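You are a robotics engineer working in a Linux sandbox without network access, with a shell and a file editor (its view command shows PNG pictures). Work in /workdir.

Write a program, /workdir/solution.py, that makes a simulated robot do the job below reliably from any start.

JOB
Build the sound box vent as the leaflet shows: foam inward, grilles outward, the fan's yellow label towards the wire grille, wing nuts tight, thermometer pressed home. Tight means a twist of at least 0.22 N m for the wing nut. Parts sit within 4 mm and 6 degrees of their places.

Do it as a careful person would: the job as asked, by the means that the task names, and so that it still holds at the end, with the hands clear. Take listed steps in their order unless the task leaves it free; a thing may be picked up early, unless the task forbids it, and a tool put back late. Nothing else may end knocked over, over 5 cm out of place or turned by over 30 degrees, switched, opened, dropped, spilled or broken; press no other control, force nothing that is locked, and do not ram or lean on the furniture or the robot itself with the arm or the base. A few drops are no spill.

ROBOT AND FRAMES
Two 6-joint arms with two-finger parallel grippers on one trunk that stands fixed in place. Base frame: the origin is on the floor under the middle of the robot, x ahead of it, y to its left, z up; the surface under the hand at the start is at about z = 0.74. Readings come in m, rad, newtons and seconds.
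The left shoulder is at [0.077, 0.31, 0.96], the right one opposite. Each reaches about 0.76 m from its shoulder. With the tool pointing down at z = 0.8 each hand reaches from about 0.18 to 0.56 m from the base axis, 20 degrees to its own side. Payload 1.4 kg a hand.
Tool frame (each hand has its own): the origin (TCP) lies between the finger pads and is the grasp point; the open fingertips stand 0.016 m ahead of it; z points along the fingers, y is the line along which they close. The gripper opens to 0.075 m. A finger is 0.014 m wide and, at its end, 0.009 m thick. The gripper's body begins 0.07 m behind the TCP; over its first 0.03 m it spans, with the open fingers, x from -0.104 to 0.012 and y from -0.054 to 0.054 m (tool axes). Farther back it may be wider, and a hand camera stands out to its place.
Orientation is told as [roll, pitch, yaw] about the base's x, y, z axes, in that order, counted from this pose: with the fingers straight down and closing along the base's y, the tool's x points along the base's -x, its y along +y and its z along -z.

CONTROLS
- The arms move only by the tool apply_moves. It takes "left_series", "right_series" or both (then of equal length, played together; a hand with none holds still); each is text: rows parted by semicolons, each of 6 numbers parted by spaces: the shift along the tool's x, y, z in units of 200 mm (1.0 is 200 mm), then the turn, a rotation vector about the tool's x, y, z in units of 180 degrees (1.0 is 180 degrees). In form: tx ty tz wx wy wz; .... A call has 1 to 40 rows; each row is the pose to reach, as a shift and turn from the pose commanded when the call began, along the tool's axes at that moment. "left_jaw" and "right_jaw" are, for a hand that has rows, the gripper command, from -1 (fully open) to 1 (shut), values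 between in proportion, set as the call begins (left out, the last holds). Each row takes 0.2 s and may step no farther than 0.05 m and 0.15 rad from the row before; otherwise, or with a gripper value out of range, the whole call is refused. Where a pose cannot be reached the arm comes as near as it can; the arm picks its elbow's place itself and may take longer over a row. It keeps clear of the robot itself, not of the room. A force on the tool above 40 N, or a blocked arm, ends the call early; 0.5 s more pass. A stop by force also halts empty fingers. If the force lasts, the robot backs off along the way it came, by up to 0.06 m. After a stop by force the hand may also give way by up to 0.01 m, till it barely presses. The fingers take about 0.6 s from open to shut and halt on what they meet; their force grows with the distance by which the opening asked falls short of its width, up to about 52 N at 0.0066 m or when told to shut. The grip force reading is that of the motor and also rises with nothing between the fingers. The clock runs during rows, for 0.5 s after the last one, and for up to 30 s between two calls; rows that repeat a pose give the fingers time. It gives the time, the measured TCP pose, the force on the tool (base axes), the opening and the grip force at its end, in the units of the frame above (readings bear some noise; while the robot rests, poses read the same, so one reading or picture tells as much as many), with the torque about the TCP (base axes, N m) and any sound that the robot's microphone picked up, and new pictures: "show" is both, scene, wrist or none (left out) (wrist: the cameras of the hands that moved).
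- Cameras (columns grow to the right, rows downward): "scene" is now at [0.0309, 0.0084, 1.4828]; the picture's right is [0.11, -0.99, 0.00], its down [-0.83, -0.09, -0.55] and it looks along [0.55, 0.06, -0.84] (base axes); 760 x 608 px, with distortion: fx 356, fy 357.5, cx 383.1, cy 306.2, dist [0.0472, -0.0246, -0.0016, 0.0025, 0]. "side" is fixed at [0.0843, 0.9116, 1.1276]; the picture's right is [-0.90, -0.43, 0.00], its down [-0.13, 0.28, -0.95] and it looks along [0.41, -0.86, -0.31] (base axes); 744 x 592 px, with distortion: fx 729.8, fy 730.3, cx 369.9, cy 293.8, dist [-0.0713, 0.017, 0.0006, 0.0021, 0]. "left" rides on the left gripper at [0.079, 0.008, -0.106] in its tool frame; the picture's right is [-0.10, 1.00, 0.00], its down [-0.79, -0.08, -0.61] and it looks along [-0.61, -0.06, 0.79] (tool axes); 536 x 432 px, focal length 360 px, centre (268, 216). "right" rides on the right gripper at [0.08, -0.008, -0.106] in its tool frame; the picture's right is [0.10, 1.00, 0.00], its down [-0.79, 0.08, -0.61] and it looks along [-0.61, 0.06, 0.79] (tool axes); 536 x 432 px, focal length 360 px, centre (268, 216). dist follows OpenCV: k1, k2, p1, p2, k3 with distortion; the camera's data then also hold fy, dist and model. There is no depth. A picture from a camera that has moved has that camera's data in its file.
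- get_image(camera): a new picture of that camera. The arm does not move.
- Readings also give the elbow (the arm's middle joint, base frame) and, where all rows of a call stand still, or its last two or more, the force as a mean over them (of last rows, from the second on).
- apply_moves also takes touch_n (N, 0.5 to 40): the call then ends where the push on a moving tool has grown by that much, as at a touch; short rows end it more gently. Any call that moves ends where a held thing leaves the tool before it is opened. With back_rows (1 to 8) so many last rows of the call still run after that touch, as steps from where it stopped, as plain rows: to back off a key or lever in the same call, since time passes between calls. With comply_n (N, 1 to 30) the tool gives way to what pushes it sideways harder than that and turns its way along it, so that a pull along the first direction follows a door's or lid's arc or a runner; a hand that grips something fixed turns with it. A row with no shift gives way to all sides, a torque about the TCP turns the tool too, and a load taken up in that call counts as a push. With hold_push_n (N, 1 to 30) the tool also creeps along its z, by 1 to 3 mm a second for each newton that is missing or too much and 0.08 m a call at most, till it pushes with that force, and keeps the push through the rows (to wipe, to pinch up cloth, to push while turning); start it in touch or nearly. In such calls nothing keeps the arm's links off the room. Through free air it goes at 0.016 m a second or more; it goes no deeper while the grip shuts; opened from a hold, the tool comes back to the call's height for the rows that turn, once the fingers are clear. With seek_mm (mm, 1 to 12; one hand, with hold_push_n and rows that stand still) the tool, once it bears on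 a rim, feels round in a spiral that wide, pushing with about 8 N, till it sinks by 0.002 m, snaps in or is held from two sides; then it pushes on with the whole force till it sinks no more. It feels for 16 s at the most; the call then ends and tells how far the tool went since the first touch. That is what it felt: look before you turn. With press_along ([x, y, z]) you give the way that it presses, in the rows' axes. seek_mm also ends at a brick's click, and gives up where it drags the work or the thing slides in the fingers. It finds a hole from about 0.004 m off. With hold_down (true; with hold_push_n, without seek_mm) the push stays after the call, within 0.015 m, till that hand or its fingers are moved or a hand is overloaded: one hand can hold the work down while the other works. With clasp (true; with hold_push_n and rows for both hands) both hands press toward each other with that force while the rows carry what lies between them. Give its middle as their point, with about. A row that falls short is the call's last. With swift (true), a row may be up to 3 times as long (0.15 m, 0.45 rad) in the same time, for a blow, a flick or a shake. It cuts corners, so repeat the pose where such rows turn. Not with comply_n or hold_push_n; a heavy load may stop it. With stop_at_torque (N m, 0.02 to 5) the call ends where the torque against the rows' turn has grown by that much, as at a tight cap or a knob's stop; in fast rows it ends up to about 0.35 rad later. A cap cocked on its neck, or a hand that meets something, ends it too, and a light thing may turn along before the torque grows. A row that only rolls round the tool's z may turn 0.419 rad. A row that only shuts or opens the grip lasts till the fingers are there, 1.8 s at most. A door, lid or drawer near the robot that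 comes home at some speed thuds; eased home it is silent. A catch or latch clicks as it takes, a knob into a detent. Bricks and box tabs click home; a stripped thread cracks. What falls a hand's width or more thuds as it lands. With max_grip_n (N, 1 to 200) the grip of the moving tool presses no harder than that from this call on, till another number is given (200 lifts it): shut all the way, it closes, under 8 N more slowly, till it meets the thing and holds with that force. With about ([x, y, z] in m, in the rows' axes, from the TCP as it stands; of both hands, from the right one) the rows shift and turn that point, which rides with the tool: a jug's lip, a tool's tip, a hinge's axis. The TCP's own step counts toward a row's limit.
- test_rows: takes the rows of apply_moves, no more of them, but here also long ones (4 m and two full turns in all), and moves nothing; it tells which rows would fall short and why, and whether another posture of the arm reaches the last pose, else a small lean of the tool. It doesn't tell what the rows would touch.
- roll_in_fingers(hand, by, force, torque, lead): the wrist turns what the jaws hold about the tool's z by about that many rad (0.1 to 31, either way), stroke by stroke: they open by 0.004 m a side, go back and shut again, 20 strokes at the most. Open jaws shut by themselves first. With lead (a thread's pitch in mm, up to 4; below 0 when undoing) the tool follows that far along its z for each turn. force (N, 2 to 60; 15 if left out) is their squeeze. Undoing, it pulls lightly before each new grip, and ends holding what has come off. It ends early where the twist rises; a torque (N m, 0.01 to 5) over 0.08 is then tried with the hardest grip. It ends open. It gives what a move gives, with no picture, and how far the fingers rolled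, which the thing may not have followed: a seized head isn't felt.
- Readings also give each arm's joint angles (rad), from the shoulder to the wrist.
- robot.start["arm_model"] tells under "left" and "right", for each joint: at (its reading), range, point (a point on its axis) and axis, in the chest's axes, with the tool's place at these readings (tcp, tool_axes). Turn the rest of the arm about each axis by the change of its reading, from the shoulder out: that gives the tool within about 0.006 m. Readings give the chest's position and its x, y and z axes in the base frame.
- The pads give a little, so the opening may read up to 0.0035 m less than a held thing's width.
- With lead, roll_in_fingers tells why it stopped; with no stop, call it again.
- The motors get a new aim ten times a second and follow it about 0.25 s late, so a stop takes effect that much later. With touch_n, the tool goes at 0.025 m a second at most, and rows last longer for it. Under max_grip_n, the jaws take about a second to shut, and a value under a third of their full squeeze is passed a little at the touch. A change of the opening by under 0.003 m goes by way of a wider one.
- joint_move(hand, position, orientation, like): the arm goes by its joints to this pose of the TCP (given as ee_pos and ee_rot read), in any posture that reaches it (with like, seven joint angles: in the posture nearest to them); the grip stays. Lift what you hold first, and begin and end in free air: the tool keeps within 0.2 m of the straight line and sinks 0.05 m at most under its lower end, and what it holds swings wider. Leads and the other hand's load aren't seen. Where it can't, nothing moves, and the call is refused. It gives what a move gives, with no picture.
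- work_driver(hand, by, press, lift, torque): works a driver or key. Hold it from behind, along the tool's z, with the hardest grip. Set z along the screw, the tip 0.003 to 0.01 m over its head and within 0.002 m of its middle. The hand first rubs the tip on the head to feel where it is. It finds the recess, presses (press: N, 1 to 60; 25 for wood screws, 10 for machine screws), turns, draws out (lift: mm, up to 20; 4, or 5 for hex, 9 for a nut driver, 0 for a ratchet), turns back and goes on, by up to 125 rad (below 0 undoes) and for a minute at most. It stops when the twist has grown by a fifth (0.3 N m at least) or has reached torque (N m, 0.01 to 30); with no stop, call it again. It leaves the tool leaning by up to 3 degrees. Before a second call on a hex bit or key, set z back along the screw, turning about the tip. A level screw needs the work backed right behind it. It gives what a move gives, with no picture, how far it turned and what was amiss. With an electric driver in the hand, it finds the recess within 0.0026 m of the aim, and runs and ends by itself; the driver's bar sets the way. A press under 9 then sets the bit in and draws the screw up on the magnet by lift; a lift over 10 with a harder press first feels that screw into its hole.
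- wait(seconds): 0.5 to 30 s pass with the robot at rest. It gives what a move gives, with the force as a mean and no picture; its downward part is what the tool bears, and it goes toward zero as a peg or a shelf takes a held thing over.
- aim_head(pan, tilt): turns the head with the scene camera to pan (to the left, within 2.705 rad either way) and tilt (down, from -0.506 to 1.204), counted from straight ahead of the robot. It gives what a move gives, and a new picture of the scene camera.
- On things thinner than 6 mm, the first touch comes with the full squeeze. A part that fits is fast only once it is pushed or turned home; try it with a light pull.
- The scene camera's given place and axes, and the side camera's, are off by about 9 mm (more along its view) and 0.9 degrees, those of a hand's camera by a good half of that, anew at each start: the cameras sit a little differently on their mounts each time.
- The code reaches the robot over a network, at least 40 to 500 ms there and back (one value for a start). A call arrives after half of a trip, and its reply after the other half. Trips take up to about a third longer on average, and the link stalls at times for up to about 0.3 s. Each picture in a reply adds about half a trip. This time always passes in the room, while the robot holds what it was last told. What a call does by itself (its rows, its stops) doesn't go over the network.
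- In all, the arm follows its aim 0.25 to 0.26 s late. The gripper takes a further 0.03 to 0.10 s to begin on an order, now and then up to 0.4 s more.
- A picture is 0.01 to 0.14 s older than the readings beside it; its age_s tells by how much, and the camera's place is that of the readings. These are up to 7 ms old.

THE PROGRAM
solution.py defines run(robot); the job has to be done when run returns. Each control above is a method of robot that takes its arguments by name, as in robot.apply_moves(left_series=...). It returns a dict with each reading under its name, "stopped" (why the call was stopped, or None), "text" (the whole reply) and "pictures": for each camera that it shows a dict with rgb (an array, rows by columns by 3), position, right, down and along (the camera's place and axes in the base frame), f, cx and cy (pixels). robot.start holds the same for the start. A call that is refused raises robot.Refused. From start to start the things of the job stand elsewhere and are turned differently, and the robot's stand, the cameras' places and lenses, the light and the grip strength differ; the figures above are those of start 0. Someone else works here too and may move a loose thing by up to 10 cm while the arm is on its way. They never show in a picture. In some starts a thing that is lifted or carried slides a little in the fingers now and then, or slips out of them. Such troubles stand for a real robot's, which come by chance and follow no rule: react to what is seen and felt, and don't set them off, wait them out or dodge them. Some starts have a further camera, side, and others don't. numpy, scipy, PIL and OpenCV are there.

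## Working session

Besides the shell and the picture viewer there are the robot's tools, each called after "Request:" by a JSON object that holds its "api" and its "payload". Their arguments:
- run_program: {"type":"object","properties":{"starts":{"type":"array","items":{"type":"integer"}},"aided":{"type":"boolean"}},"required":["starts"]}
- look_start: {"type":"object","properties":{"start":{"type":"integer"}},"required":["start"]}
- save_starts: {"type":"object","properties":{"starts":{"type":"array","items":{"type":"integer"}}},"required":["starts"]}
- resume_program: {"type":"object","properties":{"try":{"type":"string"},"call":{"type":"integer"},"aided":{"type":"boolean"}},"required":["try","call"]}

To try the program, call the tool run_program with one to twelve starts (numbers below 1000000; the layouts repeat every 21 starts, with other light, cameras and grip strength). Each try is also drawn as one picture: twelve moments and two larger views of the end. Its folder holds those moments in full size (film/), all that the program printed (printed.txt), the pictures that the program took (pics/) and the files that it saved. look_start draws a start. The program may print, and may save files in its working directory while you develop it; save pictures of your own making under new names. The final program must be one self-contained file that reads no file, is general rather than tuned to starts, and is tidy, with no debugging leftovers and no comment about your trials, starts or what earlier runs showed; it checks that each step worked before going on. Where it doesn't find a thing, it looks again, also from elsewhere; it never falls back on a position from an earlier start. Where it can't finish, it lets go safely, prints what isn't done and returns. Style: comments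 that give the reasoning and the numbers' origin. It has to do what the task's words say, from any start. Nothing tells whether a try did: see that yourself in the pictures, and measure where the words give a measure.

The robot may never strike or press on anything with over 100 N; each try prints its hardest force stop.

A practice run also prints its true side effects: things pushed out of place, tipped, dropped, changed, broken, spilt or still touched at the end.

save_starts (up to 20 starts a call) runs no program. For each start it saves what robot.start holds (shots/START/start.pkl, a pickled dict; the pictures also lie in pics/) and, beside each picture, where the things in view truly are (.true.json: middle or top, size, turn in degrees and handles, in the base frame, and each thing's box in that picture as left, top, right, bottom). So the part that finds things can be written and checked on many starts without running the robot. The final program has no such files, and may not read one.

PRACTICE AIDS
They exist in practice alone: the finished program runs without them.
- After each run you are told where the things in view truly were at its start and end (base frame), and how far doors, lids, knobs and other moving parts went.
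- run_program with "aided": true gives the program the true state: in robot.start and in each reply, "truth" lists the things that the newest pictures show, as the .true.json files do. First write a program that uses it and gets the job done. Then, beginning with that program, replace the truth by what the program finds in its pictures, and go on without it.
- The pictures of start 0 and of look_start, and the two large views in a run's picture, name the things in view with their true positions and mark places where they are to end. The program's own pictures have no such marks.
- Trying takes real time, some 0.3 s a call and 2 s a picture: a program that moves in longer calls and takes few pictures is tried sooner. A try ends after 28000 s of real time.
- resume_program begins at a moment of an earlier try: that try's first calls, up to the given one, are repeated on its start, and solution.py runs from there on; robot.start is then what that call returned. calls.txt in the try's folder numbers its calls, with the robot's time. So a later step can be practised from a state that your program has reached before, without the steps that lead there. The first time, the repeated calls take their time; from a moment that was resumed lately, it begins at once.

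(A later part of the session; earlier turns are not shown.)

```bash
cd /workdir; cat dev/k4.py dev/k5.py
```

```text
# ---------------------------------------------------------------------------------------------
# Finding the things.

def sweep(attitudes, spots, yaws):
    """Every attitude (a pose at the table's origin), at every spot (x, y), turned by every yaw."""
    turned = (pose(R=turn(2, np.asarray(yaws, float)))[:, None] @ np.array(attitudes)).reshape(-1, 4, 4)
    return (pose(np.insert(np.asarray(spots, float), 2, 0, axis=1))[:, None] @ turned).reshape(-1, 4, 4)


def patch(middle, radius, step):
    line = np.arange(-round(radius / step), round(radius / step) + 1) * step
    grid = np.stack(np.meshgrid(line, line), -1).reshape(-1, 2)
    return grid[np.linalg.norm(grid, axis=1) <= radius + 1e-6] + middle[:2]


def resting(shape, R, level):
    """The pose with attitude R at which a shape's lowest corner lies at the given level."""
    return pose([0, 0, level - (shape.corners @ R.T)[:, 2].min()], R)


# How things can come to lie, other than upright: turns about their x and y axes (degrees).
FACE_DOWN, FACE_UP, ON_END, ON_OTHER_END = (-90, 0), (90, 0), (0, 90), (0, -90)
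LYING = dict(baffle=[FACE_UP, ON_END], filter=[FACE_UP, ON_END], louvre=[FACE_UP, FACE_DOWN, ON_END, ON_OTHER_END],
             grille=[FACE_UP, FACE_DOWN, ON_END, ON_OTHER_END], wall=[FACE_UP, FACE_DOWN], fan=[FACE_UP, FACE_DOWN],
             buffer=[(90, 0)], nut=[(90, 0), (122, 0)], thermometer=[(a, 0) for a in (92, 60, 35, 10, 180)])


def attitudes(kind, level=TABLE_Z):
    """The ways in which a thing can rest on a flat surface; the first is the usual one."""
    if kind == "leaflet":
        return [pose([0, 0, level], turn(1, LEAFLET_LEAN))]
    ways = [(0, 0)] * (kind != "thermometer") + LYING.get(kind, [])
    return [resting(SHAPES[kind], turn(0, a * DEG) @ turn(1, b * DEG), level) for a, b in ways]


# The table as a half-space, and the plate that carries the arms (measured from the side camera's pictures).
GROUND = Shape(box(GREEN, 4000, 4000, (-200, 0)), box(OTHER, (-100, 158), 1040, (75, 153)))
SEATED = spread(0.4, 0.2, 0.7, 0.6)
NOWHERE = up(-5)
BOARDS = ("rack", "tray", "floor", "lid")
COMES_ON = dict(baffle="rack", fan="tray", thermometer="tray")
# What gives a thing away in a picture: a material, about how high that lies (mm), and how finely to search (mm).
SIGNS = dict(rack=(BLUE, 60, 12), leaflet=(PAPER, 0, 25), tray=(WOOD, 38, 15), floor=(WOOD, 18, 15), lid=(WOOD, 9, 15),
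             fan=(DARK, 35, 12), baffle=(DARK, 40, 8), filter=(BLUE, 30, 10), louvre=(WOOD, 20, 12), grille=(WOOD, 20, 12),
             wall=(WOOD, 20, 15), buffer=(DARK, 7, 4), nut=(CHROME, 8, 4), thermometer=(CHROME, 15, 6))


def about(point, axis, degrees):
    return pose(point) @ pose(R=turn(axis, np.array(degrees) * DEG)) @ pose(-point)


def twins(kind):
    """The turns that leave a thing looking nearly as it did: in a panel's plane, and end for end."""
    centre = SHAPES[kind].centre
    found = [about(centre, 2, (90, 180, 270) if kind == "tray" else (180,))] * (kind in ("tray", "floor", "lid", *SEATS))
    if kind in SEATS and kind != "fan":
        found.insert(0, about(np.array([0, 0, TALL * MM / 2]), 1, (180,) if kind in ("baffle", "wall") else (90, 180, 270)))
    return found


def middle(thing):
    return carry(thing.pose, thing.shape.centre)


def sits(thing, T, within):
    """Whether a thing is that near the pose T; how a round one is turned, or a two-faced one, does not matter."""
    off = gap(T, thing.pose)
    if thing.name in ("baffle", "filter") and T[:3, 1] @ thing.pose[:3, 1] < 0:
        off = gap(T @ place(0, 0, 180), thing.pose)
    if thing.name in ("buffer", "nut", "thermometer"):
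        off[3:] = np.linalg.norm(T[:3, 2] - thing.pose[:3, 2]), 0, 0
    return (np.abs(off) < within).all()


class Room:
    def __init__(self, rig):
        self.rig, self.world, self.things = rig, rig.world, {}

    def add(self, kind, parent=None, T=None, sigma=None):
        thing = Node(self.world, kind, parent, NOWHERE if T is None else T, sigma, SHAPES[kind])
        # What does not ride on a board has to be seen from close by before it is taken.
        thing.sure = parent is not None
        self.things.setdefault(kind, []).append(thing)
        return thing

    def at_rest(self, without=()):
        return [thing for things in self.things.values() for thing in things
                if thing.name != "leaflet" and not any(node in without for node in thing.line)]

    def obstacles(self, without=(), arm=None):
        """The boxes of the table, of all things but these and what rides on them, and of an arm."""
        frames, half = boxes([(up(TABLE_Z), GROUND)] + [(thing.pose, thing.shape) for thing in self.at_rest(without) + self.things["leaflet"]])
        if arm:
            more = arm.boxes(arm.q)
            frames, half = np.vstack([frames, more[0]]), np.vstack([half, more[1] + 0.01])
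        return frames, half

    def on_level(self, picture, pixels, z):
        origin, rays = picture.camera.pose[:3, 3], picture.rays(np.asarray(pixels, float))
        return (origin + rays * (z - origin[2]) / np.minimum(rays[:, 2:], -1e-3))[:, :2]

    def find_table(self, picture):
        green = cv2.morphologyEx((picture.suits[..., GREEN] > 0.6).astype(np.uint8), cv2.MORPH_OPEN, np.ones((3, 3)))
        _, labels, stats, _ = cv2.connectedComponentsWithStats(cv2.dilate(green, np.ones((25, 25))))
        # The rim is drawn in by 5 px (12 mm), about what the camera's own error may put it out by.
        green = cv2.erode(green, np.ones((11, 11))) * (labels == 1 + stats[1:, cv2.CC_STAT_AREA].argmax())
        pixels = np.argwhere(green)[::3, ::-1]
        rim = cv2.approxPolyDP(cv2.convexHull(pixels.astype(np.int32)), 2, True)[:, 0]
        self.outline = self.on_level(picture, rim, TABLE_Z)
        corners = np.array([[x, y, z] for x, y in self.outline / MM for z in (-30, 0)], float)
        self.table = Node(self.world, "table", None, pose([0, 0, TABLE_Z]), None, Shape((GREEN, corners)))

    def on_table(self, spots, margin):
        sides = self.table.shape.planes[np.abs(self.table.shape.planes[:, 2]) < 0.5]
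        return spots[(spots @ sides[:, :2].T + sides[:, 3]).max(1) < -margin]

    def ground(self, spots, without=None):
        """The height of the table, or of the board that lies there, at each spot."""
        level = np.full(len(spots), TABLE_Z)
        for board in self.at_rest([without]):
            if board.name in BOARDS:
                corners = board.shape.corners[:8]
                local = carry(inv(board.pose), np.insert(spots, 2, board.pose[2, 3], axis=1))[:, :2]
                over = ((local > corners.min(0)[:2]) & (local < corners.max(0)[:2])).all(1)
                level = np.where(over, np.maximum(level, board.pose[2, 3] + corners[:, 2].max()), level)
        return level

    def slots(self, kind):
        """The slots, as (board, pose on it), in which a panel of this kind can stand."""
        rack, floor = self.things["rack"][0], self.things["floor"][0]
        if kind == "wall":
            found = [(rack, at) for at in RACKED[kind]] + [(floor, at) for at in SEATS[kind]]
        elif kind == "fan":
            found = [(floor, at) for at in SEATS[kind]]
        else:
            found = [(rack, at) for at in RACK_BAFFLES + RACKED["filter"] + RACKED["louvre"] + RACKED["grille"]]
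            found += [(floor, at) for at in SEATS[kind] + [(x, y, 0) for x in (-30, 0, 30) for _, y, _ in SEATS["wall"]]]
        return [(board, place(*at) @ place(0, 0, a)) for board, at in found for a in (0, 180)]

    def odd_spots(self, picture, thing):
        """Spots on the table under pixels that have the thing's colour and that nothing known accounts for."""
        material, height, step = SIGNS[thing.name]
        mask = cv2.morphologyEx((picture.suits[..., material] > 0.5).astype(np.uint8), cv2.MORPH_OPEN, np.ones((3, 3)))
        pixels, found = np.argwhere(mask)[:, ::-1], []
        hidden = [node for node in self.world.nodes if thing in node.line]
        levels = np.unique(self.ground(patch(self.outline.mean(0), 0.8, 0.08), thing).round(2))
        for level in [TABLE_Z] if thing.name in BOARDS + ("leaflet",) else levels:
            z = level + height * MM
            spots = np.unique(np.round(self.on_level(picture, pixels, z) / (step * MM)), axis=0) * step * MM
            spots = self.on_table(spots, 0.005)
            if thing.name not in BOARDS + ("leaflet",):
                spots = spots[np.abs(self.ground(spots, thing) - level) < 0.007]
            seen = picture.project(np.insert(spots, 2, z, axis=1))
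            known = self.world.cast(picture.camera.pose[:3, 3], picture.rays(seen), hidden)[2]
            found.append(spots[picture.suit(seen, known) < 0.5])
        return np.vstack(found)

    def find(self, picture, thing, near=None, seats=(), avoid=(), askew=False):
        """Find a thing, with what rides on it, anywhere or within 15 cm of a point, but not at the points to avoid.
        It may lie in one of the seats, or (askew) lean on something. Returns the match's merit."""
        kind, shape, spots = thing.name, thing.shape, self.odd_spots(picture, thing)
        board = kind in BOARDS + ("leaflet",)
        if near is not None:
            spots = np.vstack([spots[np.linalg.norm(spots - near[:2], axis=1) < 0.15], patch(near, 0.01, 0.01)])
        poses = sweep(attitudes(kind), spots, np.arange(0, 360, 360 if kind == "buffer" and not askew else 7.5 if board else 15) * DEG)
        if not board:
            poses[:, :2, 3] -= carry(poses, shape.centre)[:, :2] - poses[:, :2, 3]
            poses[:, 2, 3] += self.ground(carry(poses, shape.centre)[:, :2], thing) - TABLE_Z
        slots = (self.slots(kind) if kind in SEATS else []) + [(seat.parent, seat.T) for seat in seats]
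        likely = np.array([holder.pose @ T for holder, T in slots] + [thing.pose])
        likely = likely[(likely[:, 2, 3] > 0) & (near is None or np.linalg.norm(likely[:, :2, 3] - near[:2], axis=1) < 0.15)]
        poses = np.vstack([poses, likely])
        centres = carry(poses, shape.centre)

        def prior(T):
            """A thing mostly rests in its usual way, best of all in a slot or where it was, and near the board that it comes on."""
            at, upright = carry(T, shape.centre), T[:, 2, 2]
            known = (np.linalg.norm(at[:, None] - carry(likely, shape.centre), axis=2) < 0.016) & (
                np.abs(np.abs(T[:, None, 2, :3]) - np.abs(likely[:, 2, :3])).max(2) < 0.3) & (upright[:, None] * likely[:, 2, 2] > -0.5)
            sunk = carry(T, shape.corners)[..., 2].min(1) < self.ground(at[:, :2], thing) - 0.006
            bonus = np.where(known.any(1), 0.5, 0.3 * (upright > 0.9) * (kind != "thermometer") - 0.5 * (upright < -0.9) - 0.5 * sunk * (kind in SEATS))
            if kind in COMES_ON and near is None:
                bonus -= 2 * np.maximum(np.linalg.norm(at - middle(self.things[COMES_ON[kind]][0]), axis=1) - 0.3, 0)
            return bonus

        # No guess may lie within another thing, or a seated panel would be taken for its lost twin.
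        free = np.all([node.shape.distance(carry(inv(node.pose), centres)) > 0.002 for node in self.at_rest([thing]) if not board and node.name != "floor"]
                      + [np.linalg.norm(centres - point, axis=1) > 0.06 for point in avoid] + [centres[:, 2] > 0], 0)
        if not free.any():
            return 0
        riders = {node: node.shape for node in self.at_rest() if node.parent is thing}
        thing.shape = Shape(*shape.solids, *[solid for node in riders for solid in node.shape.moved(node.T)])
        for node in riders:
            node.shape = None
        sigma = spread(8, 0.3, 0.05, 2.5) if board else spread(0.6 * SIGNS[kind][2], 0.5, 0.3, 8)
        if kind == "thermometer" or askew and not board:
            sigma = spread(0.6 * SIGNS[kind][2], 1 + 60 * shape.radius, 7, 8)
        merit = hunt(self.world, picture, thing, poses[free], sigma, 6 if near is None else 4, prior, twins(kind))
        for node, own in {**riders, thing: shape}.items():
            node.shape = own
        self.read_marks(picture, thing)
        fitting = [(holder, T) for holder, T in slots if sits(thing, holder.pose @ T, spread(6, 3, 5, 8))]
        if fitting:
            thing.put(*fitting[-1], SEATED)
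        elif not board:
            # What reaches into another part has most likely borrowed that part's edges.
            others = boxes([(node.pose, node.shape) for node in self.at_rest([thing]) if node.name not in BOARDS])
            merit -= 1.0 * (clearance(boxes([(thing.pose[None], shape)]), others)[0] < -0.005)
        say("   find", kind, bool(thing.parent), merit, *self.world.note, len(poses), middle(thing) * 1e3, thing.pose[:3, 2], yaw_of(thing.pose) / DEG)
        return merit

    def read_marks(self, picture, thing):
        """Make sure which way round a thing lies whose outline hardly tells. False if the picture does not show it."""
        read = {"fan": self.read_label, "lid": self.read_hole}.get(thing.name)
        return not read or read(picture, thing)

    def read_label(self, picture, fan):
        """Turn the fan's pose round if the colour of its hub says so. False if the hub does not show well."""
        eye = picture.camera.pose[:3, 3]
        facing = unit(eye - middle(fan)) @ fan.pose[:3, 1]
        hub = fan.shape.centre + np.insert(patch(np.zeros(2), 0.009, 0.003), 1, math.copysign(0.0125, facing), axis=1)
        pixels = picture.project(carry(fan.pose, hub))
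        shows = picture.inside(pixels) & (self.world.cast(eye, picture.rays(pixels))[1] == self.world.nodes.index(fan))
        if abs(facing) < 0.3 or shows.mean() < 0.7:
            return False
        if (picture.suit(pixels[shows], YELLOW).mean() > 0.3) != (facing > 0):
            fan.put(fan.parent, fan.T @ place(0, 0, 180), spread(2, 0.5, 0.5, 2), True)
        return True

    def read_hole(self, picture, lid):
        """Turn the lid's pose round if the thermometer's hole shows at its other end. False if that stays unclear."""
        eye, dips = picture.camera.pose[:3, 3], []
        for end in (1, -1):
            spots = carry(lid.pose, np.insert(patch(end * MM * np.array(PROBE_HOLE), 0.008, 0.001), 2, LID * MM, axis=1))
            pixels = picture.project(spots)
            shows = picture.inside(pixels) & (self.world.cast(eye, spots - eye)[0] > 0.99)
            # The hole, an eighth of this patch, takes over 35 % of the wood's red away; grain and noise under 8 %.
            red = picture.rgb[(*np.rint(pixels[shows]).astype(int).T[::-1], 0)]
            dips.append(1 - np.percentile(red, 4) / np.median(red) if shows.mean() > 0.8 else 0.2)
        self.world.dips = dips  # DEV
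        if dips[1] > dips[0] + 0.12:
            lid.put(lid.parent, lid.T @ place(0, 0, 180), spread(1.5, 0.3, 0.1, 0.5), True)
        return abs(dips[1] - dips[0]) > 0.12

    def survey(self, picture):
        """Find all things in the head's picture, the large ones first."""
        self.find_table(picture)
        for kind, contents in (("rack", RACKED), ("leaflet", {}), ("tray", ON_TRAY), ("floor", {}), ("lid", {})):
            board = self.add(kind)
            for name, places in contents.items():
                for at in places:
                    self.add(name, board, place(*at), SEATED if kind == "rack" else spread(1.5, 0.1, 0.1, 2))
            self.find(picture, board)
        for kind in ("fan", "baffle", "baffle", "baffle", "thermometer"):
            self.find(picture, self.add(kind))


# ---------------------------------------------------------------------------------------------
# Choosing grips, hands and places to regrip.

X, Y, Z = np.eye(3)
# The corners of a fingertip, in the tool's axes (mm).
TIP = np.array([[8.3, 0, 15.6], [-4.2, 0, 15.6], [-11.1, 0, 9.3]])
Grip = collections.namedtuple("Grip", "pose width cost skew", defaults=[0.0])


def pinch(point, across, toward, depth=0.0):
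    """The tool's pose (from mm) closing along `across`, the fingers pointing along `toward`,
    with the point that far ahead of the TCP."""
    return pose((point - depth * toward) * MM, np.stack([np.cross(across, toward), across, toward], -1))


def slant(degrees, way=X):
    """Straight down, leant towards a level direction."""
    return way * math.sin(degrees * DEG) - Z * math.cos(degrees * DEG)


def tip_pinch(across, tilt):
    """A pinch of a small thing that stands on its origin, the fingertips 1.5 mm above its base."""
    T = pinch(np.zeros(3), across, slant(tilt, np.cross(Z, across)))
    tips = carry(T, TIP * MM)
    return pose(-tips[:2].mean(0) * [1, 1, 0] + (1.5 * MM - tips[:, 2].min()) * Z) @ T


def heading(degrees):
    return turn(2, degrees * DEG) @ X


@functools.cache
def grips(kind, dragging=False):
    """The ways to hold a thing, in its own axes, as arrays. The cost says how little a way is liked."""
    low, high = SHAPES[kind].corners.min(0) / MM, SHAPES[kind].corners.max(0) / MM
    ways = []
    for flip, tilt in itertools.product((1, -1), range(-80, 81, 8)):
        lean = (tilt / 45) ** 2
        if kind in SEATS:
            # By an edge, deep enough for the whole pad (it ends 10 mm behind the TCP): the top, or else an end or the foot.
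            y, width, end = (low[1] + high[1]) / 2, high[1] - low[1], high[0] - 11
            for x in range(-96, 97, 12) if kind == "wall" else (-end, 0, end):
                ways.append((pinch(np.array([x, y, high[2] - 12]), flip * Y, slant(tilt)), width, lean + abs(x) / (150 if kind == "wall" else 80)))
            if abs(tilt) <= 48 and tilt % 16 == 0:
                for x, z, a in [(side * end, z, -90 * side) for side in (1, -1) for z in (13, 43)] + [(0, 10, 180)]:
                    ways.append((pinch(np.array([x, y, z]), flip * Y, slant(a + tilt)), width, lean + 1))
        if kind == "lid" and not dragging and abs(tilt) <= 48:
            ways.append((pinch(np.array([-3, 0, 28]), flip * Y, slant(tilt)), 20.4, lean))
        if abs(tilt) > 40:
            continue
        if kind == "baffle":
            # Across its width, which is the only way when it lies flat.
            for z, side in itertools.product((43, 72), (-88, 0, 88)):
                ways.append((pinch(z * Z, flip * X, slant(side + tilt, Y), 8), 60, 1.5))
        if kind == "floor":
            # By the web between a wall's slot and the board's edge.
            ways += [(pinch(y * Y + 9 * Z, flip * Y, slant(tilt)), 22.1, lean) for y in (-74, 74)]
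        if kind == "lid" and dragging:
            # Leaning across the handle, one fingertip at its foot and the other over its far edge.
            for roll in range(-39, 40, 3):
                R = turn(0, roll * DEG)
                width = 20.4 * R[1, 1] + 19 * abs(R[2, 1])
                tips = np.array([-3, 0, 10]) - np.sign(roll) * (10.2 * Y - width / 2 * R @ Y)
                ways.append((pinch(tips, flip * R @ Y, R @ slant(tilt), 15), width, 3 * lean + abs(roll) / 15))
        if kind == "buffer":
            ways += [(tip_pinch(flip * heading(a), tilt), 22, lean) for a in range(0, 180, 20)]
        if kind == "nut":
            # By the hub, the wings standing out between the fingers.
            ways.append((tip_pinch(flip * Y, tilt), 14, 3 * lean))
        if kind == "thermometer":
            for a in range(0, 180, 30):
                across = flip * heading(a)
                for side, depth in itertools.product((0, 88, 180, -88), (4, 11)):
                    ways.append((pinch(5.6 * Z, across, slant(side + tilt, np.cross(Z, across)), depth), 39.5, lean / 4 + depth / 20))
                # Or the dial between face and back, the fingertips stopping short of the stem.
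                if tilt % 16 == 0:
                    ways += [(pinch(5.6 * Z + 13 * across, face * Z, -turn(2, tilt * DEG) @ across, 9), 11.3, 1) for face in (1, -1)]
    poses, widths, costs = map(np.array, zip(*ways))
    return Grip(poses, widths * MM, costs)


class Seat:
    """A place for a thing: a pose on a parent; how deep the thing sinks in after its first touch; how far
    aside (along its y) it comes down; and how far (rad) the hand must be able to turn it there."""

    def __init__(self, parent, T, depth=0.0, aside=0.0, twist=0.0, cost=0.0):
        self.parent, self.T, self.depth, self.aside, self.twist, self.cost = parent, T, depth, aside, twist, cost

    @property
    def pose(self):
        return self.parent.pose @ self.T


def opening_for(width, skew=0.0):
    return np.minimum(width + 0.014 + 0.04 * np.abs(np.sin(skew)), OPENING)


def skewed(T, angle):
    """Poses turned on the spot about the vertical."""
    return pose(T[..., :3, 3], turn(2, angle) @ T[..., :3, :3])


def hover(shape, T, obstacles):
    """How far a thing must rise from T to be 12 mm above whatever stands within 20 mm of it."""
    heights = np.arange(0.012, 0.2, 0.004)
    room = clearance(boxes([(up(heights) @ T, shape)]), obstacles, 0.02)
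    return next((h for k, h in enumerate(heights) if (room[k:] >= np.minimum(0.02, 0.0115 + heights[k:] - h)).all()), 0.2)


def rise(thing, T, tool):
    """How far the tool must rise for its fingertips to be 15 mm above the thing at T (the floor's studs aside)."""
    corners = thing.shape.corners[:8 if thing.name == "floor" else None]
    return np.maximum(carry(T, corners)[..., 2].max(-1)[..., None] + 0.031 - tool[..., 2, 3], 0.02)


def strain(room):
    """The cost of a posture by the room (rad) it leaves to the joints' ends, which corrections will need."""
    safe = np.maximum(room, 0.01)
    return np.where(room > 0.01, (0.035 / safe) ** 2 + 0.02 / safe, np.inf)


class Planner:
    """Finds the hand, the grip and the stops on the way that bring a thing to one of its goals."""

    def __init__(self, room, thing, holder=None, dragging=False, variety=0.0):
        self.room, self.thing, self.holder, self.dragging = room, thing, holder, dragging
        self.arms, self.around = list(room.rig.arms.values()), room.obstacles([thing])
        ways = grips(thing.name, dragging)
        ways = ways.pose, ways.width, ways.cost + variety * room.world.random.uniform(size=len(ways.cost))
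        if holder:
            ways = (np.concatenate([[v], rest]) for v, rest in zip((inv(thing.pose) @ holder.pose, holder.width, 0), ways))
        self.ways, self.skews = Grip(*ways), {}

    def grip(self, number, arm=None):
        return Grip(*(v[number] for v in self.ways[:3]), self.skews[arm][number] if arm in self.skews else 0.0)

    def costs(self, arm, seat, exact):
        """The cost of each grip at a seat (None: where the thing is), by reach and (exact) by clearance.
        A thing that stands free may be taken askew, since the closing pads turn it square."""
        if seat or self.thing.parent or self.thing.name in BOARDS + ("buffer",):
            return self.square_costs(arm, seat, exact)
        angles = np.array([0, 12, -12, 24, -24, 36, -36][:3 if self.thing.name == "thermometer" else None]) * DEG
        cost = np.array([self.square_costs(arm, None, exact, a) + 5 * abs(a) + 0.7 * bool(a) for a in angles])
        self.skews[arm] = angles[cost.argmin(0)]
        return cost.min(0)

    def square_costs(self, arm, seat, exact, skew=0.0):
        thing, ways = self.thing, self.ways
        present = (np.arange(len(ways.cost)) == 0) & bool(self.holder)
        if self.holder and not seat:
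            return np.where(present & (arm is self.holder), 0, np.inf)
        place = seat.pose if seat else thing.pose
        tools = skewed(place @ ways.pose, skew)
        lift = rise(thing, place, tools)
        (low, room), (high, more) = arm.solve(tools), arm.solve(up(lift) @ tools)
        room, fine = np.minimum(room, more), 0.0
        if exact and not self.dragging:
            # Clear of all around it: a must on the way down to a seat, and welcome on the way up.
            top, more = arm.solve(up(np.maximum(lift, hover(thing.shape, place, self.around))) @ tools)
            high = np.where(more[:, None] > 0.01, top, high)
            room, fine = (np.minimum(room, more), 0.0) if seat else (room, 2.0 * (more <= 0.01))
        if seat and seat.depth:
            # A leaning hand aims less well, and its camera sees less of the place.
            fine += 25 * (1 + tools[:, 2, 2]) ** 2
        if seat and seat.twist:
            turned = place @ pose(R=turn(2, np.linspace(0, seat.twist, 7)))[:, None] @ ways.pose
            room = np.minimum(room, arm.solve(turned)[1].min(0))
        cost = np.where((tools[:, 2, 2] < 0.1) & ~(present & (arm is not self.holder)), strain(room) + fine, np.inf)
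        ok = np.flatnonzero(np.isfinite(cost))
        if exact and len(ok):
            opening = opening_for(ways.width[ok], skew)
            spare = np.min([clearance(arm.boxes(q[ok], opening), self.around, 0.02) for q in (low, (low + high) / 2, high)], 0)
            if not self.dragging:
                own = clearance(arm.boxes(low[ok], opening), boxes([(place, thing.shape)]), 0.02)
                spare = np.where((own > 0.002 * bool(skew)) | present[ok], spare, -1)
            if skew:
                swung = clearance(boxes([(np.vstack([[place], tools[ok] @ inv(ways.pose[ok])]) + up(0.006) - up(0), thing.shape)]), self.around)
                spare = np.where(swung[1:] > min(swung[0] - 0.004, 0.002), spare, -1)
            cost[ok] += np.where(spare > 0, 0.003 / (np.abs(spare) + 0.001), np.inf)
        return cost

    def leg(self, goals, rests=(), dearest=1e3):
        """The first leg (arm, grip, seat) of the cheapest way, putting the thing down on the rests to regrip
        where need be. Clearance, which takes long, is reckoned only for the places that the best way uses."""
        seats = [None, *goals, *rests]
        fees = np.array([np.inf] + [seat.cost for seat in seats[1:]])
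        # Until it is reckoned, clearance is taken to cost as much as a gap of 2 mm.
        cost = np.array([[self.costs(arm, seat, False) + 1 for seat in seats] for arm in self.arms])
        checked = set()
        while True:
            to_go = np.where(np.arange(len(seats)) <= len(goals), 0, np.inf)
            for _ in range(3):
                arriving = cost + (to_go + fees)[:, None]
                total = cost + (arriving.min(1) + self.ways.cost + 2)[:, None]
                to_go = np.minimum(to_go, total.min((0, 2)))
            if total[:, 0].min() > dearest:
                return None
            legs, at = [], 0
            while not 0 < at <= len(goals):
                a, g = np.unravel_index(total[:, at].argmin(), total[:, at].shape)
                legs.append((a, g, at, at := arriving[a, :, g].argmin()))
            unchecked = {(a, p) for a, _, *ends in legs for p in ends} - checked
            if not unchecked:
                a, g, _, p = legs[0]
                say("  plan", self.thing.name, [(self.arms[a].name, self.ways.pose[g, :3, 3] * 1e3, self.ways.pose[g, :3, 2], p) for a, g, _, p in legs], total[:, 0].min(), len(checked), self.grip(g, self.arms[a]).skew / DEG)
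                return self.arms[a], self.grip(g, self.arms[a]), seats[p]
            for a, p in unchecked:
                cost[a, p] = self.costs(self.arms[a], seats[p], True)
            checked |= unchecked

    def meeting(self, goals):
        """A hand-over on the way to a goal: the giver and its grip, the taker and its grip, and the thing's pose in the air."""
        arms, ways, random = self.arms, self.ways, self.room.world.random
        first = np.array([self.costs(arm, None, True) for arm in arms]) + ways.cost
        last = np.min([[self.costs(arm, seat, True) for arm in arms] for seat in goals], 0) + ways.cost
        pairs = []
        for a, g in np.argwhere(first < np.sort(first.ravel())[min(60, first.size - 1)]):
            h = np.flatnonzero(np.isfinite(last[1 - a]))
            giving = boxes(arms[a].parts(ways.pose[g], opening_for(ways.width[g])))
            spare = np.min([clearance(boxes(arms[1 - a].parts(ways.pose[h] @ up(-back), opening_for(ways.width[h]))), giving, 0.02)
                            for back in (0, 0.02)], 0)
            pairs += [(first[a, g] + last[1 - a, k] + 0.01 / s, a, g, k) for k, s in zip(h, spare) if s > 0.003]
        airs = pose(random.uniform([0.27, -0.15, 0.9], [0.45, 0.15, 1.1], (6000, 3)), Rotation.random(6000, random).as_matrix())
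        for _, a, g, h in sorted(pairs)[:40]:
            (q, room), (p, more) = [arm.solve(airs @ ways.pose[k] @ up(np.array([[0], [-0.06]]))) for arm, k in ((arms[a], g), (arms[1 - a], h))]
            room = np.minimum(room, more).min(0)
            for k in np.argsort(-room)[:12]:
                giving, taking = arms[a].boxes(q[:1, k], ways.width[g]), arms[1 - a].boxes(p[:, k], opening_for(ways.width[h]))
                if room[k] > 0.15 and min(clearance(both, self.around).min() for both in (giving, taking)) > 0.03 \
                        and (clearance(taking, (giving[0][0], giving[1])) > [0.002, 0.025]).all():
                    say("  meeting", arms[a].name, ways.pose[g, :3, 1:3].T, ways.pose[h, :3, 1:3].T, airs[k, :3, 3] * 1e3, room[k], q[0, k] / DEG, p[0, k] / DEG)
                    return arms[a], self.grip(g, arms[a]), arms[1 - a], self.grip(h), airs[k]
        return None
```

```bash
cd /workdir; sed -n 1,290p dev/k6.py
```

```text
# ---------------------------------------------------------------------------------------------
# Looking, picking and putting.

# The middle of what a hand's camera sees below its fingertips, as a direction in the tool's axes.
GAZE = np.array([-0.41, 0, 0.91])
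# How a thing may sit in the fingers, in the tool's axes: the pads fix all but a slide and a turn on them.
SLIDE = np.array([1 * MM, 0.15 * MM, 1 * MM, 0.3 * DEG, 1.5 * DEG, 0.3 * DEG])
# Half the length of the part of a panel that goes into its slot.
HALF_TAB = dict(baffle=0.018, filter=0.018, louvre=0.018, grille=0.018, fan=0.04, wall=0.06)
TRIES = 7


def park_pose(hand):
    return tool_pose([0.25, 0.48 * SIDE[hand], 1.02], -0.1, 0.5 * SIDE[hand])


class Hands:
    def __init__(self, robot):
        self.rig = Rig(robot)
        self.room, self.world, self.arms, self.troubles = Room(self.rig), self.rig.world, self.rig.arms, 0

    def other(self, arm):
        return next(a for a in self.arms.values() if a is not arm)

    def drive(self, arm, goal):
        arm.follow(arm.route(goal, self.room.obstacles([arm.held], self.other(arm))), jaw=arm.jaw)

    def park(self, arm):
        goal = ik(arm.name, park_pose(arm.name))[0]
        if np.abs(arm.q - goal).max() > 0.1:
            self.drive(arm, goal)

    def travel(self, arm, T):
        self.park(self.other(arm))
        goal, room = arm.solve(T)
        if room < -0.03:
            raise Trouble("out of reach")
        self.drive(arm, goal)

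    def view(self, arm, point, distance, along=-Z, variety=0.0):
        """Bring an empty hand's camera about that far from a point, looking as nearly as it can along a direction."""
        other, random, count = self.other(arm), self.world.random, 2000
        if not other.held:
            self.park(other)
        far = distance * np.where(np.arange(count) % 3, random.uniform(0.7, 1.3, count), random.uniform(1.3, 2.2, count))
        R = tool_pose(np.zeros(3), random.uniform(-45, 25, count) * DEG, random.uniform(-180, 180, count) * DEG)[:, :3, :3]
        eye = point - R @ GAZE * far[:, None]
        q, room = arm.solve(pose(eye - R @ arm.camera.read[:3, 3], R))
        cost = 2 * np.abs(far / distance - 1) - 2 * R @ GAZE @ unit(along) + 0.3 * np.linalg.norm((q - arm.q) * LEVER, axis=1)
        cost += 0.1 * np.abs(q[:, 5]) + variety * random.normal(size=count)
        ok = np.flatnonzero(room > 0.05)
        ok = ok[np.argsort(cost[ok])][:400]
        own = arm.links + arm.fingers + [arm.hand, arm.camera]
        for k in ok[clearance(arm.boxes(q[ok], OPENING), self.room.obstacles(arm=other)) > 0.03]:
            if self.world.cast(eye[k], (point - eye[k])[None], own)[0][0] > 1 - 0.05 / far[k]:
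                arm.jaw = OPENING
                return self.drive(arm, q[k])
        raise Trouble("no view")

    def glance(self, arm, without=None):
        """Take a picture with a hand's camera, and correct the belief by its fingers and the things at rest."""
        picture = self.rig.picture(arm.name)
        fingers = fit(self.world, picture, arm.fingers, 0.1, tries=12)
        T = arm.pose  # DEV
        things, saved = self.room.at_rest([without, arm.held, self.other(arm).held]), self.world.save()
        picture.share = fit(self.world, picture, things, 0.33, tries=150)
        if picture.share < 0.5:
            # The hand may be farther off than reckoned; a wider search counts only if it finds clearly more.
            first, least = self.world.save(), max(picture.share + 0.04, 0.38)
            self.world.restore(saved)
            arm.hand.loosen(2 * PLAY)
            share = fit(self.world, picture, things, least, tries=200)
            say("   loosened after", picture.share, share)
            if share > least:
                picture.share = share
            else:
                self.world.restore(first)
        say("   glance", arm.name, fingers, picture.share, gap(T, arm.pose)[:3] * 1e3, gap(T, arm.pose)[3:] / DEG)
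        snap(self, picture)  # DEV
        return picture

    def confirm(self, picture, thing, node, sigma, level=False):
        """Match one thing anew, allowing its node that much change, or else four times as much. True if it is there."""
        saved, before, results, mirrors = self.world.save(), thing.pose, [], CHROME in thing.shape.material
        for scale in (1, 4):
            node.loosen(scale * sigma, level)
            share = fit(self.world, picture, [thing], tries=32 * scale)
            _, seen, suited = likeness(picture, thing.shape, thing.pose[None], backdrop(self.world, picture, thing, thing.pose[None]))
            say("   confirm", thing.name, scale, share, seen[0], suited[0], gap(before, thing.pose)[:3] * 1e3, gap(before, thing.pose)[3:] / DEG)
            snap(self, picture, thing)  # DEV
            if share > 0.55 and suited[0] > 0.75:
                return True
            if share > 0.3 and suited[0] > 0.65 - 0.25 * (mirrors or share > 0.55):
                results.append((share + suited[0] - 0.02 * scale, self.world.save()))
            self.world.restore(saved)
        if results:
            self.world.restore(max(results, key=lambda result: result[0])[1])
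        return bool(results)

    def sight(self, arm, thing):
        """Check that a thing is where it is believed to be."""
        picture = self.glance(arm, thing if thing.name not in ("floor", "lid") else None)
        sigma = spread(1, 0.3, 0.5, 1) if thing.parent else spread(3, 0.3, 0.3, 3)
        if not self.confirm(picture, thing, thing, sigma, True):
            raise Trouble(f"the {thing.name} is not where it was")

    def sight_held(self, arm, eye=None):
        """Measure how the held thing sits in the fingers."""
        picture, thing = self.glance(eye or arm), arm.held
        if thing.name == "thermometer" and not arm.measured:
            # The pads do not square a disc: it may sit some 20 degrees off any way.
            sigma, T = spread(2, 2, 9, 9), thing.pose
            guesses = T @ pose(thing.shape.centre + 0.015 * Z) @ nudge(self.world.random.normal(size=(3000, 6)) * sigma * [1, 1, 1, 1.3, 1.3, 0])
            merit = hunt(self.world, picture, thing, guesses @ pose(-thing.shape.centre - 0.015 * Z), sigma / 2, 6)
            say("   in hand", merit, *self.world.note, gap(T, thing.pose)[:3] * 1e3, gap(T, thing.pose)[3:] / DEG)
            arm.grasp.put(arm.hand, np.eye(4), spread(1.5, 1.5, 3, 3))
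            thing.hang(arm.grasp, np.zeros(6))
            arm.measured = True
        if not self.confirm(picture, thing, arm.grasp, SLIDE):
            raise Trouble(f"the {thing.name} does not show in the fingers")
        return picture

    def roomiest(self, arm, thing, width, tool):
        """The opening that leaves the fingers most room, towards the thing and towards its neighbours."""
        if thing.name == "floor":
            return width + 0.009  # One finger goes into a slot.
        openings = np.minimum(width + np.array([0.01, 0.014, 0.019, 0.025]), OPENING)
        around = self.room.obstacles([thing])
        room = np.min([clearance(arm.boxes(arm.solve(up(np.full(4, h)) @ tool)[0], openings), around) for h in (0.008, 0.02)], 0)
        return openings[np.argmax(np.minimum(room + 0.004, (openings - width) / 2) - 0.01 * openings)]

    def take(self, arm, thing, grip, force=200):
        """Come down on a thing and close the fingers on it."""
        def aim(height):
            return up(height) @ skewed(thing.pose @ grip.pose, grip.skew)

        height = rise(thing, thing.pose, aim(0))[0]
        arm.jaw = self.roomiest(arm, thing, opening_for(grip.width, grip.skew) - 0.014, aim(0))
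        self.travel(arm, aim(height))
        before = thing.pose
        self.sight(arm, thing)
        if np.linalg.norm(gap(before, thing.pose)[:3]) > 0.006:
            arm.glide(aim(height))
            self.sight(arm, thing)
        arm.home_in(aim(height - 0.008), 0.002, tries=2)
        arm.glide(aim(0.002))
        if np.linalg.norm(gap(arm.pose, aim(0))[:3]) > 0.011:
            raise Trouble(f"the hand is held up on its way to the {thing.name}")
        arm.home_in(aim(0), 0.0015, tries=2)
        if grip.skew:
            thing.put(None, aim(0) @ inv(grip.pose), np.zeros(6))
        self.close(arm, thing, grip, force)

    def close(self, arm, thing, grip, force=200):
        d = gap(grip.pose, inv(thing.pose) @ arm.pose)
        arm.set_jaw(0, max_grip_n=force)
        say("   width", arm.width, grip.width, "grip off", d[:3] * 1e3, d[3:] / DEG)
        # A disc on a panel's face, 3 mm thick, may or may not be between the pads.
        if not -0.0055 < arm.width - grip.width < 0.003:
            raise Trouble(f"the fingers did not get the {thing.name}")
        # The pads square the thing up and centre it; its slide and turn on them stay as they were.
        self.touched(thing.parent)
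        arm.grasp.put(arm.hand, np.eye(4), SLIDE + abs(grip.skew) * np.array([0.005, 0.002, 0.005, 0.15, 0.15, 0.15]))
        thing.put(arm.grasp, inv(grip.pose @ nudge(d * [1, 0, 1, 0, 1, 0])), np.zeros(6))
        arm.held, arm.held_width, arm.measured = thing, arm.width, False

    def touched(self, thing):
        """The board under a thing that was handled may have shifted a little."""
        if thing and thing.line[-1].name in BOARDS:
            thing.line[-1].loosen(spread(1, 0, 0, 0.3), True)

    def pick(self, arm, thing, grip):
        self.take(arm, thing, grip)
        arm.lift(hover(thing.shape, thing.pose, self.room.obstacles([thing])))

    def let_go(self, arm, parent, sigma):
        thing = arm.held
        arm.relax()
        arm.set_jaw(self.roomiest(arm, thing, arm.width, arm.pose))
        thing.hang(parent, sigma)
        self.touched(parent)
        arm.held = None
        arm.lift(rise(thing, thing.pose, arm.pose)[0])

    def lower(self, arm, seat, eye=None):
        """Carry the held thing over a seat and bring it home there; `eye` is the hand that watches."""
        thing, half = arm.held, HALF_TAB.get(arm.held.name, 0) * bool(seat.depth)
        # A tab goes in by one corner, the other 4.5 mm higher: then only its thickness has to meet the slot.
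        side, cock, grip = 1, 0.00225 / (half or np.inf), inv(thing.pose) @ arm.pose
        if half:
            # It is the corner nearer to the fingers, and after trouble the other one, unless the joints' ends say otherwise.
            room = arm.solve(up(np.array([[0], [0.1]])) @ seat.pose @ pose(R=turn(1, np.array([cock, -cock]))) @ grip)[1].min(0)
            side = (1, -1)[np.argmax(np.minimum(room, 0.05) + (0.1 * grip[0, 3] + 1e-4) * (-1) ** self.troubles * np.array([1, -1]))]
        foot = thing.shape.corners[:, 2].min() * Z + side * half * X

        def tool(height, x=-0.003 * bool(half), y=0.0, lean=1):
            """The tool's pose for the foot at that height. Beside neighbours the top also leans 3 degrees away from them."""
            R = turn(1, side * lean * cock) @ turn(0, -np.sign(seat.aside) * lean * 3 * DEG)
            return up(height) @ seat.pose @ pose(foot + [side * x, y, 0], R) @ pose(-foot) @ inv(thing.pose) @ arm.pose

        def miss(T):
            """How far the thing's foot is from where it would be with the tool at T."""
            return carry(thing.pose, foot) - carry(T @ inv(arm.pose) @ thing.pose, foot)

        def above():
            return (carry(thing.pose, foot) - carry(seat.pose, foot))[2]

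        def press(*poses):
            arm.glide(*poses, step=0.003, touching=True)
            say("   down", above() * 1e3, gap(seat.pose, thing.pose)[:3] * 1e3, gap(seat.pose, thing.pose)[3:] / DEG, arm.force)

        height = hover(thing.shape, seat.pose, self.room.obstacles([thing]))
        way = [(h, seat.aside) for h in np.arange(height, seat.depth + 0.02, -0.03)]
        between_studs = thing.name == "wall" and seat.aside
        if between_studs:
            way = [(height, 0.002), (0.102, 0.002), (0.035, seat.aside)]
        self.travel(arm, tool(height, y=way[0][1] if way else 0, lean=0))
        if self.sight_held(arm).share < 0.33 and seat.depth and not eye:
            raise Trouble("the place does not show")
        if eye:
            arm.glide(tool(height))
            self.view(eye, carry(seat.pose, foot) + [0, 0.13 * SIDE[eye.name] * (thing.name == "lid"), seat.depth], 0.27, [0, -SIDE[eye.name], -0.8])
            self.sight_held(arm, eye)
        for h, aside in way:
            if between_studs and h < 0.1:
                # The other panels stand 1.6 mm inside a wall and the studs 8 mm outside: once it is past
                # the studs' tops, it slides down along them, which also squares it.
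                arm.glide(tool(0.102, y=-0.012, lean=0), tool(0.065, y=-0.012, lean=0), learn=False)
                h, aside = (h, aside) if above() < 0.074 else (0.065, -0.012)
            arm.home_in(tool(h, y=aside, lean=0), 0.002, carry(inv(arm.pose) @ thing.pose, foot), 1)
            if above() > h + 0.008:
                raise Trouble(f"the {thing.name} is held up on its way down")
            arm.home_in(tool(h, y=aside, lean=0), 0.003, carry(inv(arm.pose) @ thing.pose, foot), 1)
        if not seat.depth:
            arm.home_in(tool(0.007), 0.002, carry(inv(arm.pose) @ thing.pose, foot), 2)
            # Down till the thing stays behind, which shows that it stands.
            for height in (-0.004, -0.008, -0.012, -0.016):
                press(tool(height))
                if above() > height + 0.003:
                    break
            return
        for attempt in range(4 if half else 7):
            # What the cameras tell is off by up to a millimetre, so later tries are strewn about it.
            x, y = self.world.random.normal(size=2) * 0.0007 * (attempt > 1) - [0.003 * bool(half), 0]
            arm.glide(tool(seat.depth + 0.008, x, y))
            if attempt % 2 or not attempt and height > seat.depth + 0.02:
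                self.sight_held(arm, eye)
            # The joints keep their aim best once they all run downwards, so the aim is checked just above the rim.
            for again in range(3):
                if again:
                    arm.glide(tool(seat.depth + 0.008, x, y))
                arm.glide(T := tool(seat.depth + 0.003, x, y))
                say("   aim", miss(T) * 1e3, gap(T, arm.pose)[3:] / DEG)
                if np.linalg.norm(miss(T)[:2]) + 0.16 * abs(gap(T, arm.pose)[5]) * (thing.name == "lid") < 0.0009 + 0.0008 * bool(half):
                    break
            low = seat.depth - 0.0055 - 0.001 * attempt * bool(half)
            press(tool(low, x, y))
            if half:
                # The wrist gives about 2 mm for each newton, so against friction a sweep of 9 mm moves the corner
                # by some 3 mm. It drops in, slides to the slot's end, and the rest of the tab follows.
                if above() > seat.depth - 0.0045:
                    press(*[tool(low, y=sweep) for sweep in (0.009, -0.009, 0)])
                # A joint that turns back may lift the hand by 3 mm, so the aim stays below where the corner is.
                low = min(low - 0.002, above() - 0.004)
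                press(tool(low, 0.009), tool(min(low, -0.003), 0.007, lean=0))
                press(tool(-0.004, 0, lean=0))
            elif above() < seat.depth - 0.003:
                press(up(-0.004 - above()) @ arm.pose)
            self.touched(seat.parent)
            if above() < 0.0038 + 0.0015 * bool(half):
                return
            arm.relax()
            arm.lift(seat.depth + 0.006 - above(), learn=False)
        raise Trouble(f"the {thing.name} does not go home")

    def put(self, arm, seat):
        """Put the held thing in its seat, let go, and see that it is there."""
        thing = arm.held
        self.lower(arm, seat, self.other(arm) if thing.name in ("lid", "thermometer") and seat.depth else None)
        self.let_go(arm, seat.parent, SEATED)
        if seat.depth:
            thing.put(seat.parent, seat.T, spread(1, 2, 1, 1))
        else:
            thing.put(None, pose([*thing.pose[:2, 3], seat.pose[2, 3]], seat.pose[:3, :3]), np.zeros(6))
            thing.loosen(spread(2, 0.3, 0.3, 4), True)
        self.sight(arm, thing)
        say("   lies", gap(seat.pose, thing.pose)[:3] * 1e3, gap(seat.pose, thing.pose)[3:] / DEG)
        tell(self, thing)  # DEV
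```

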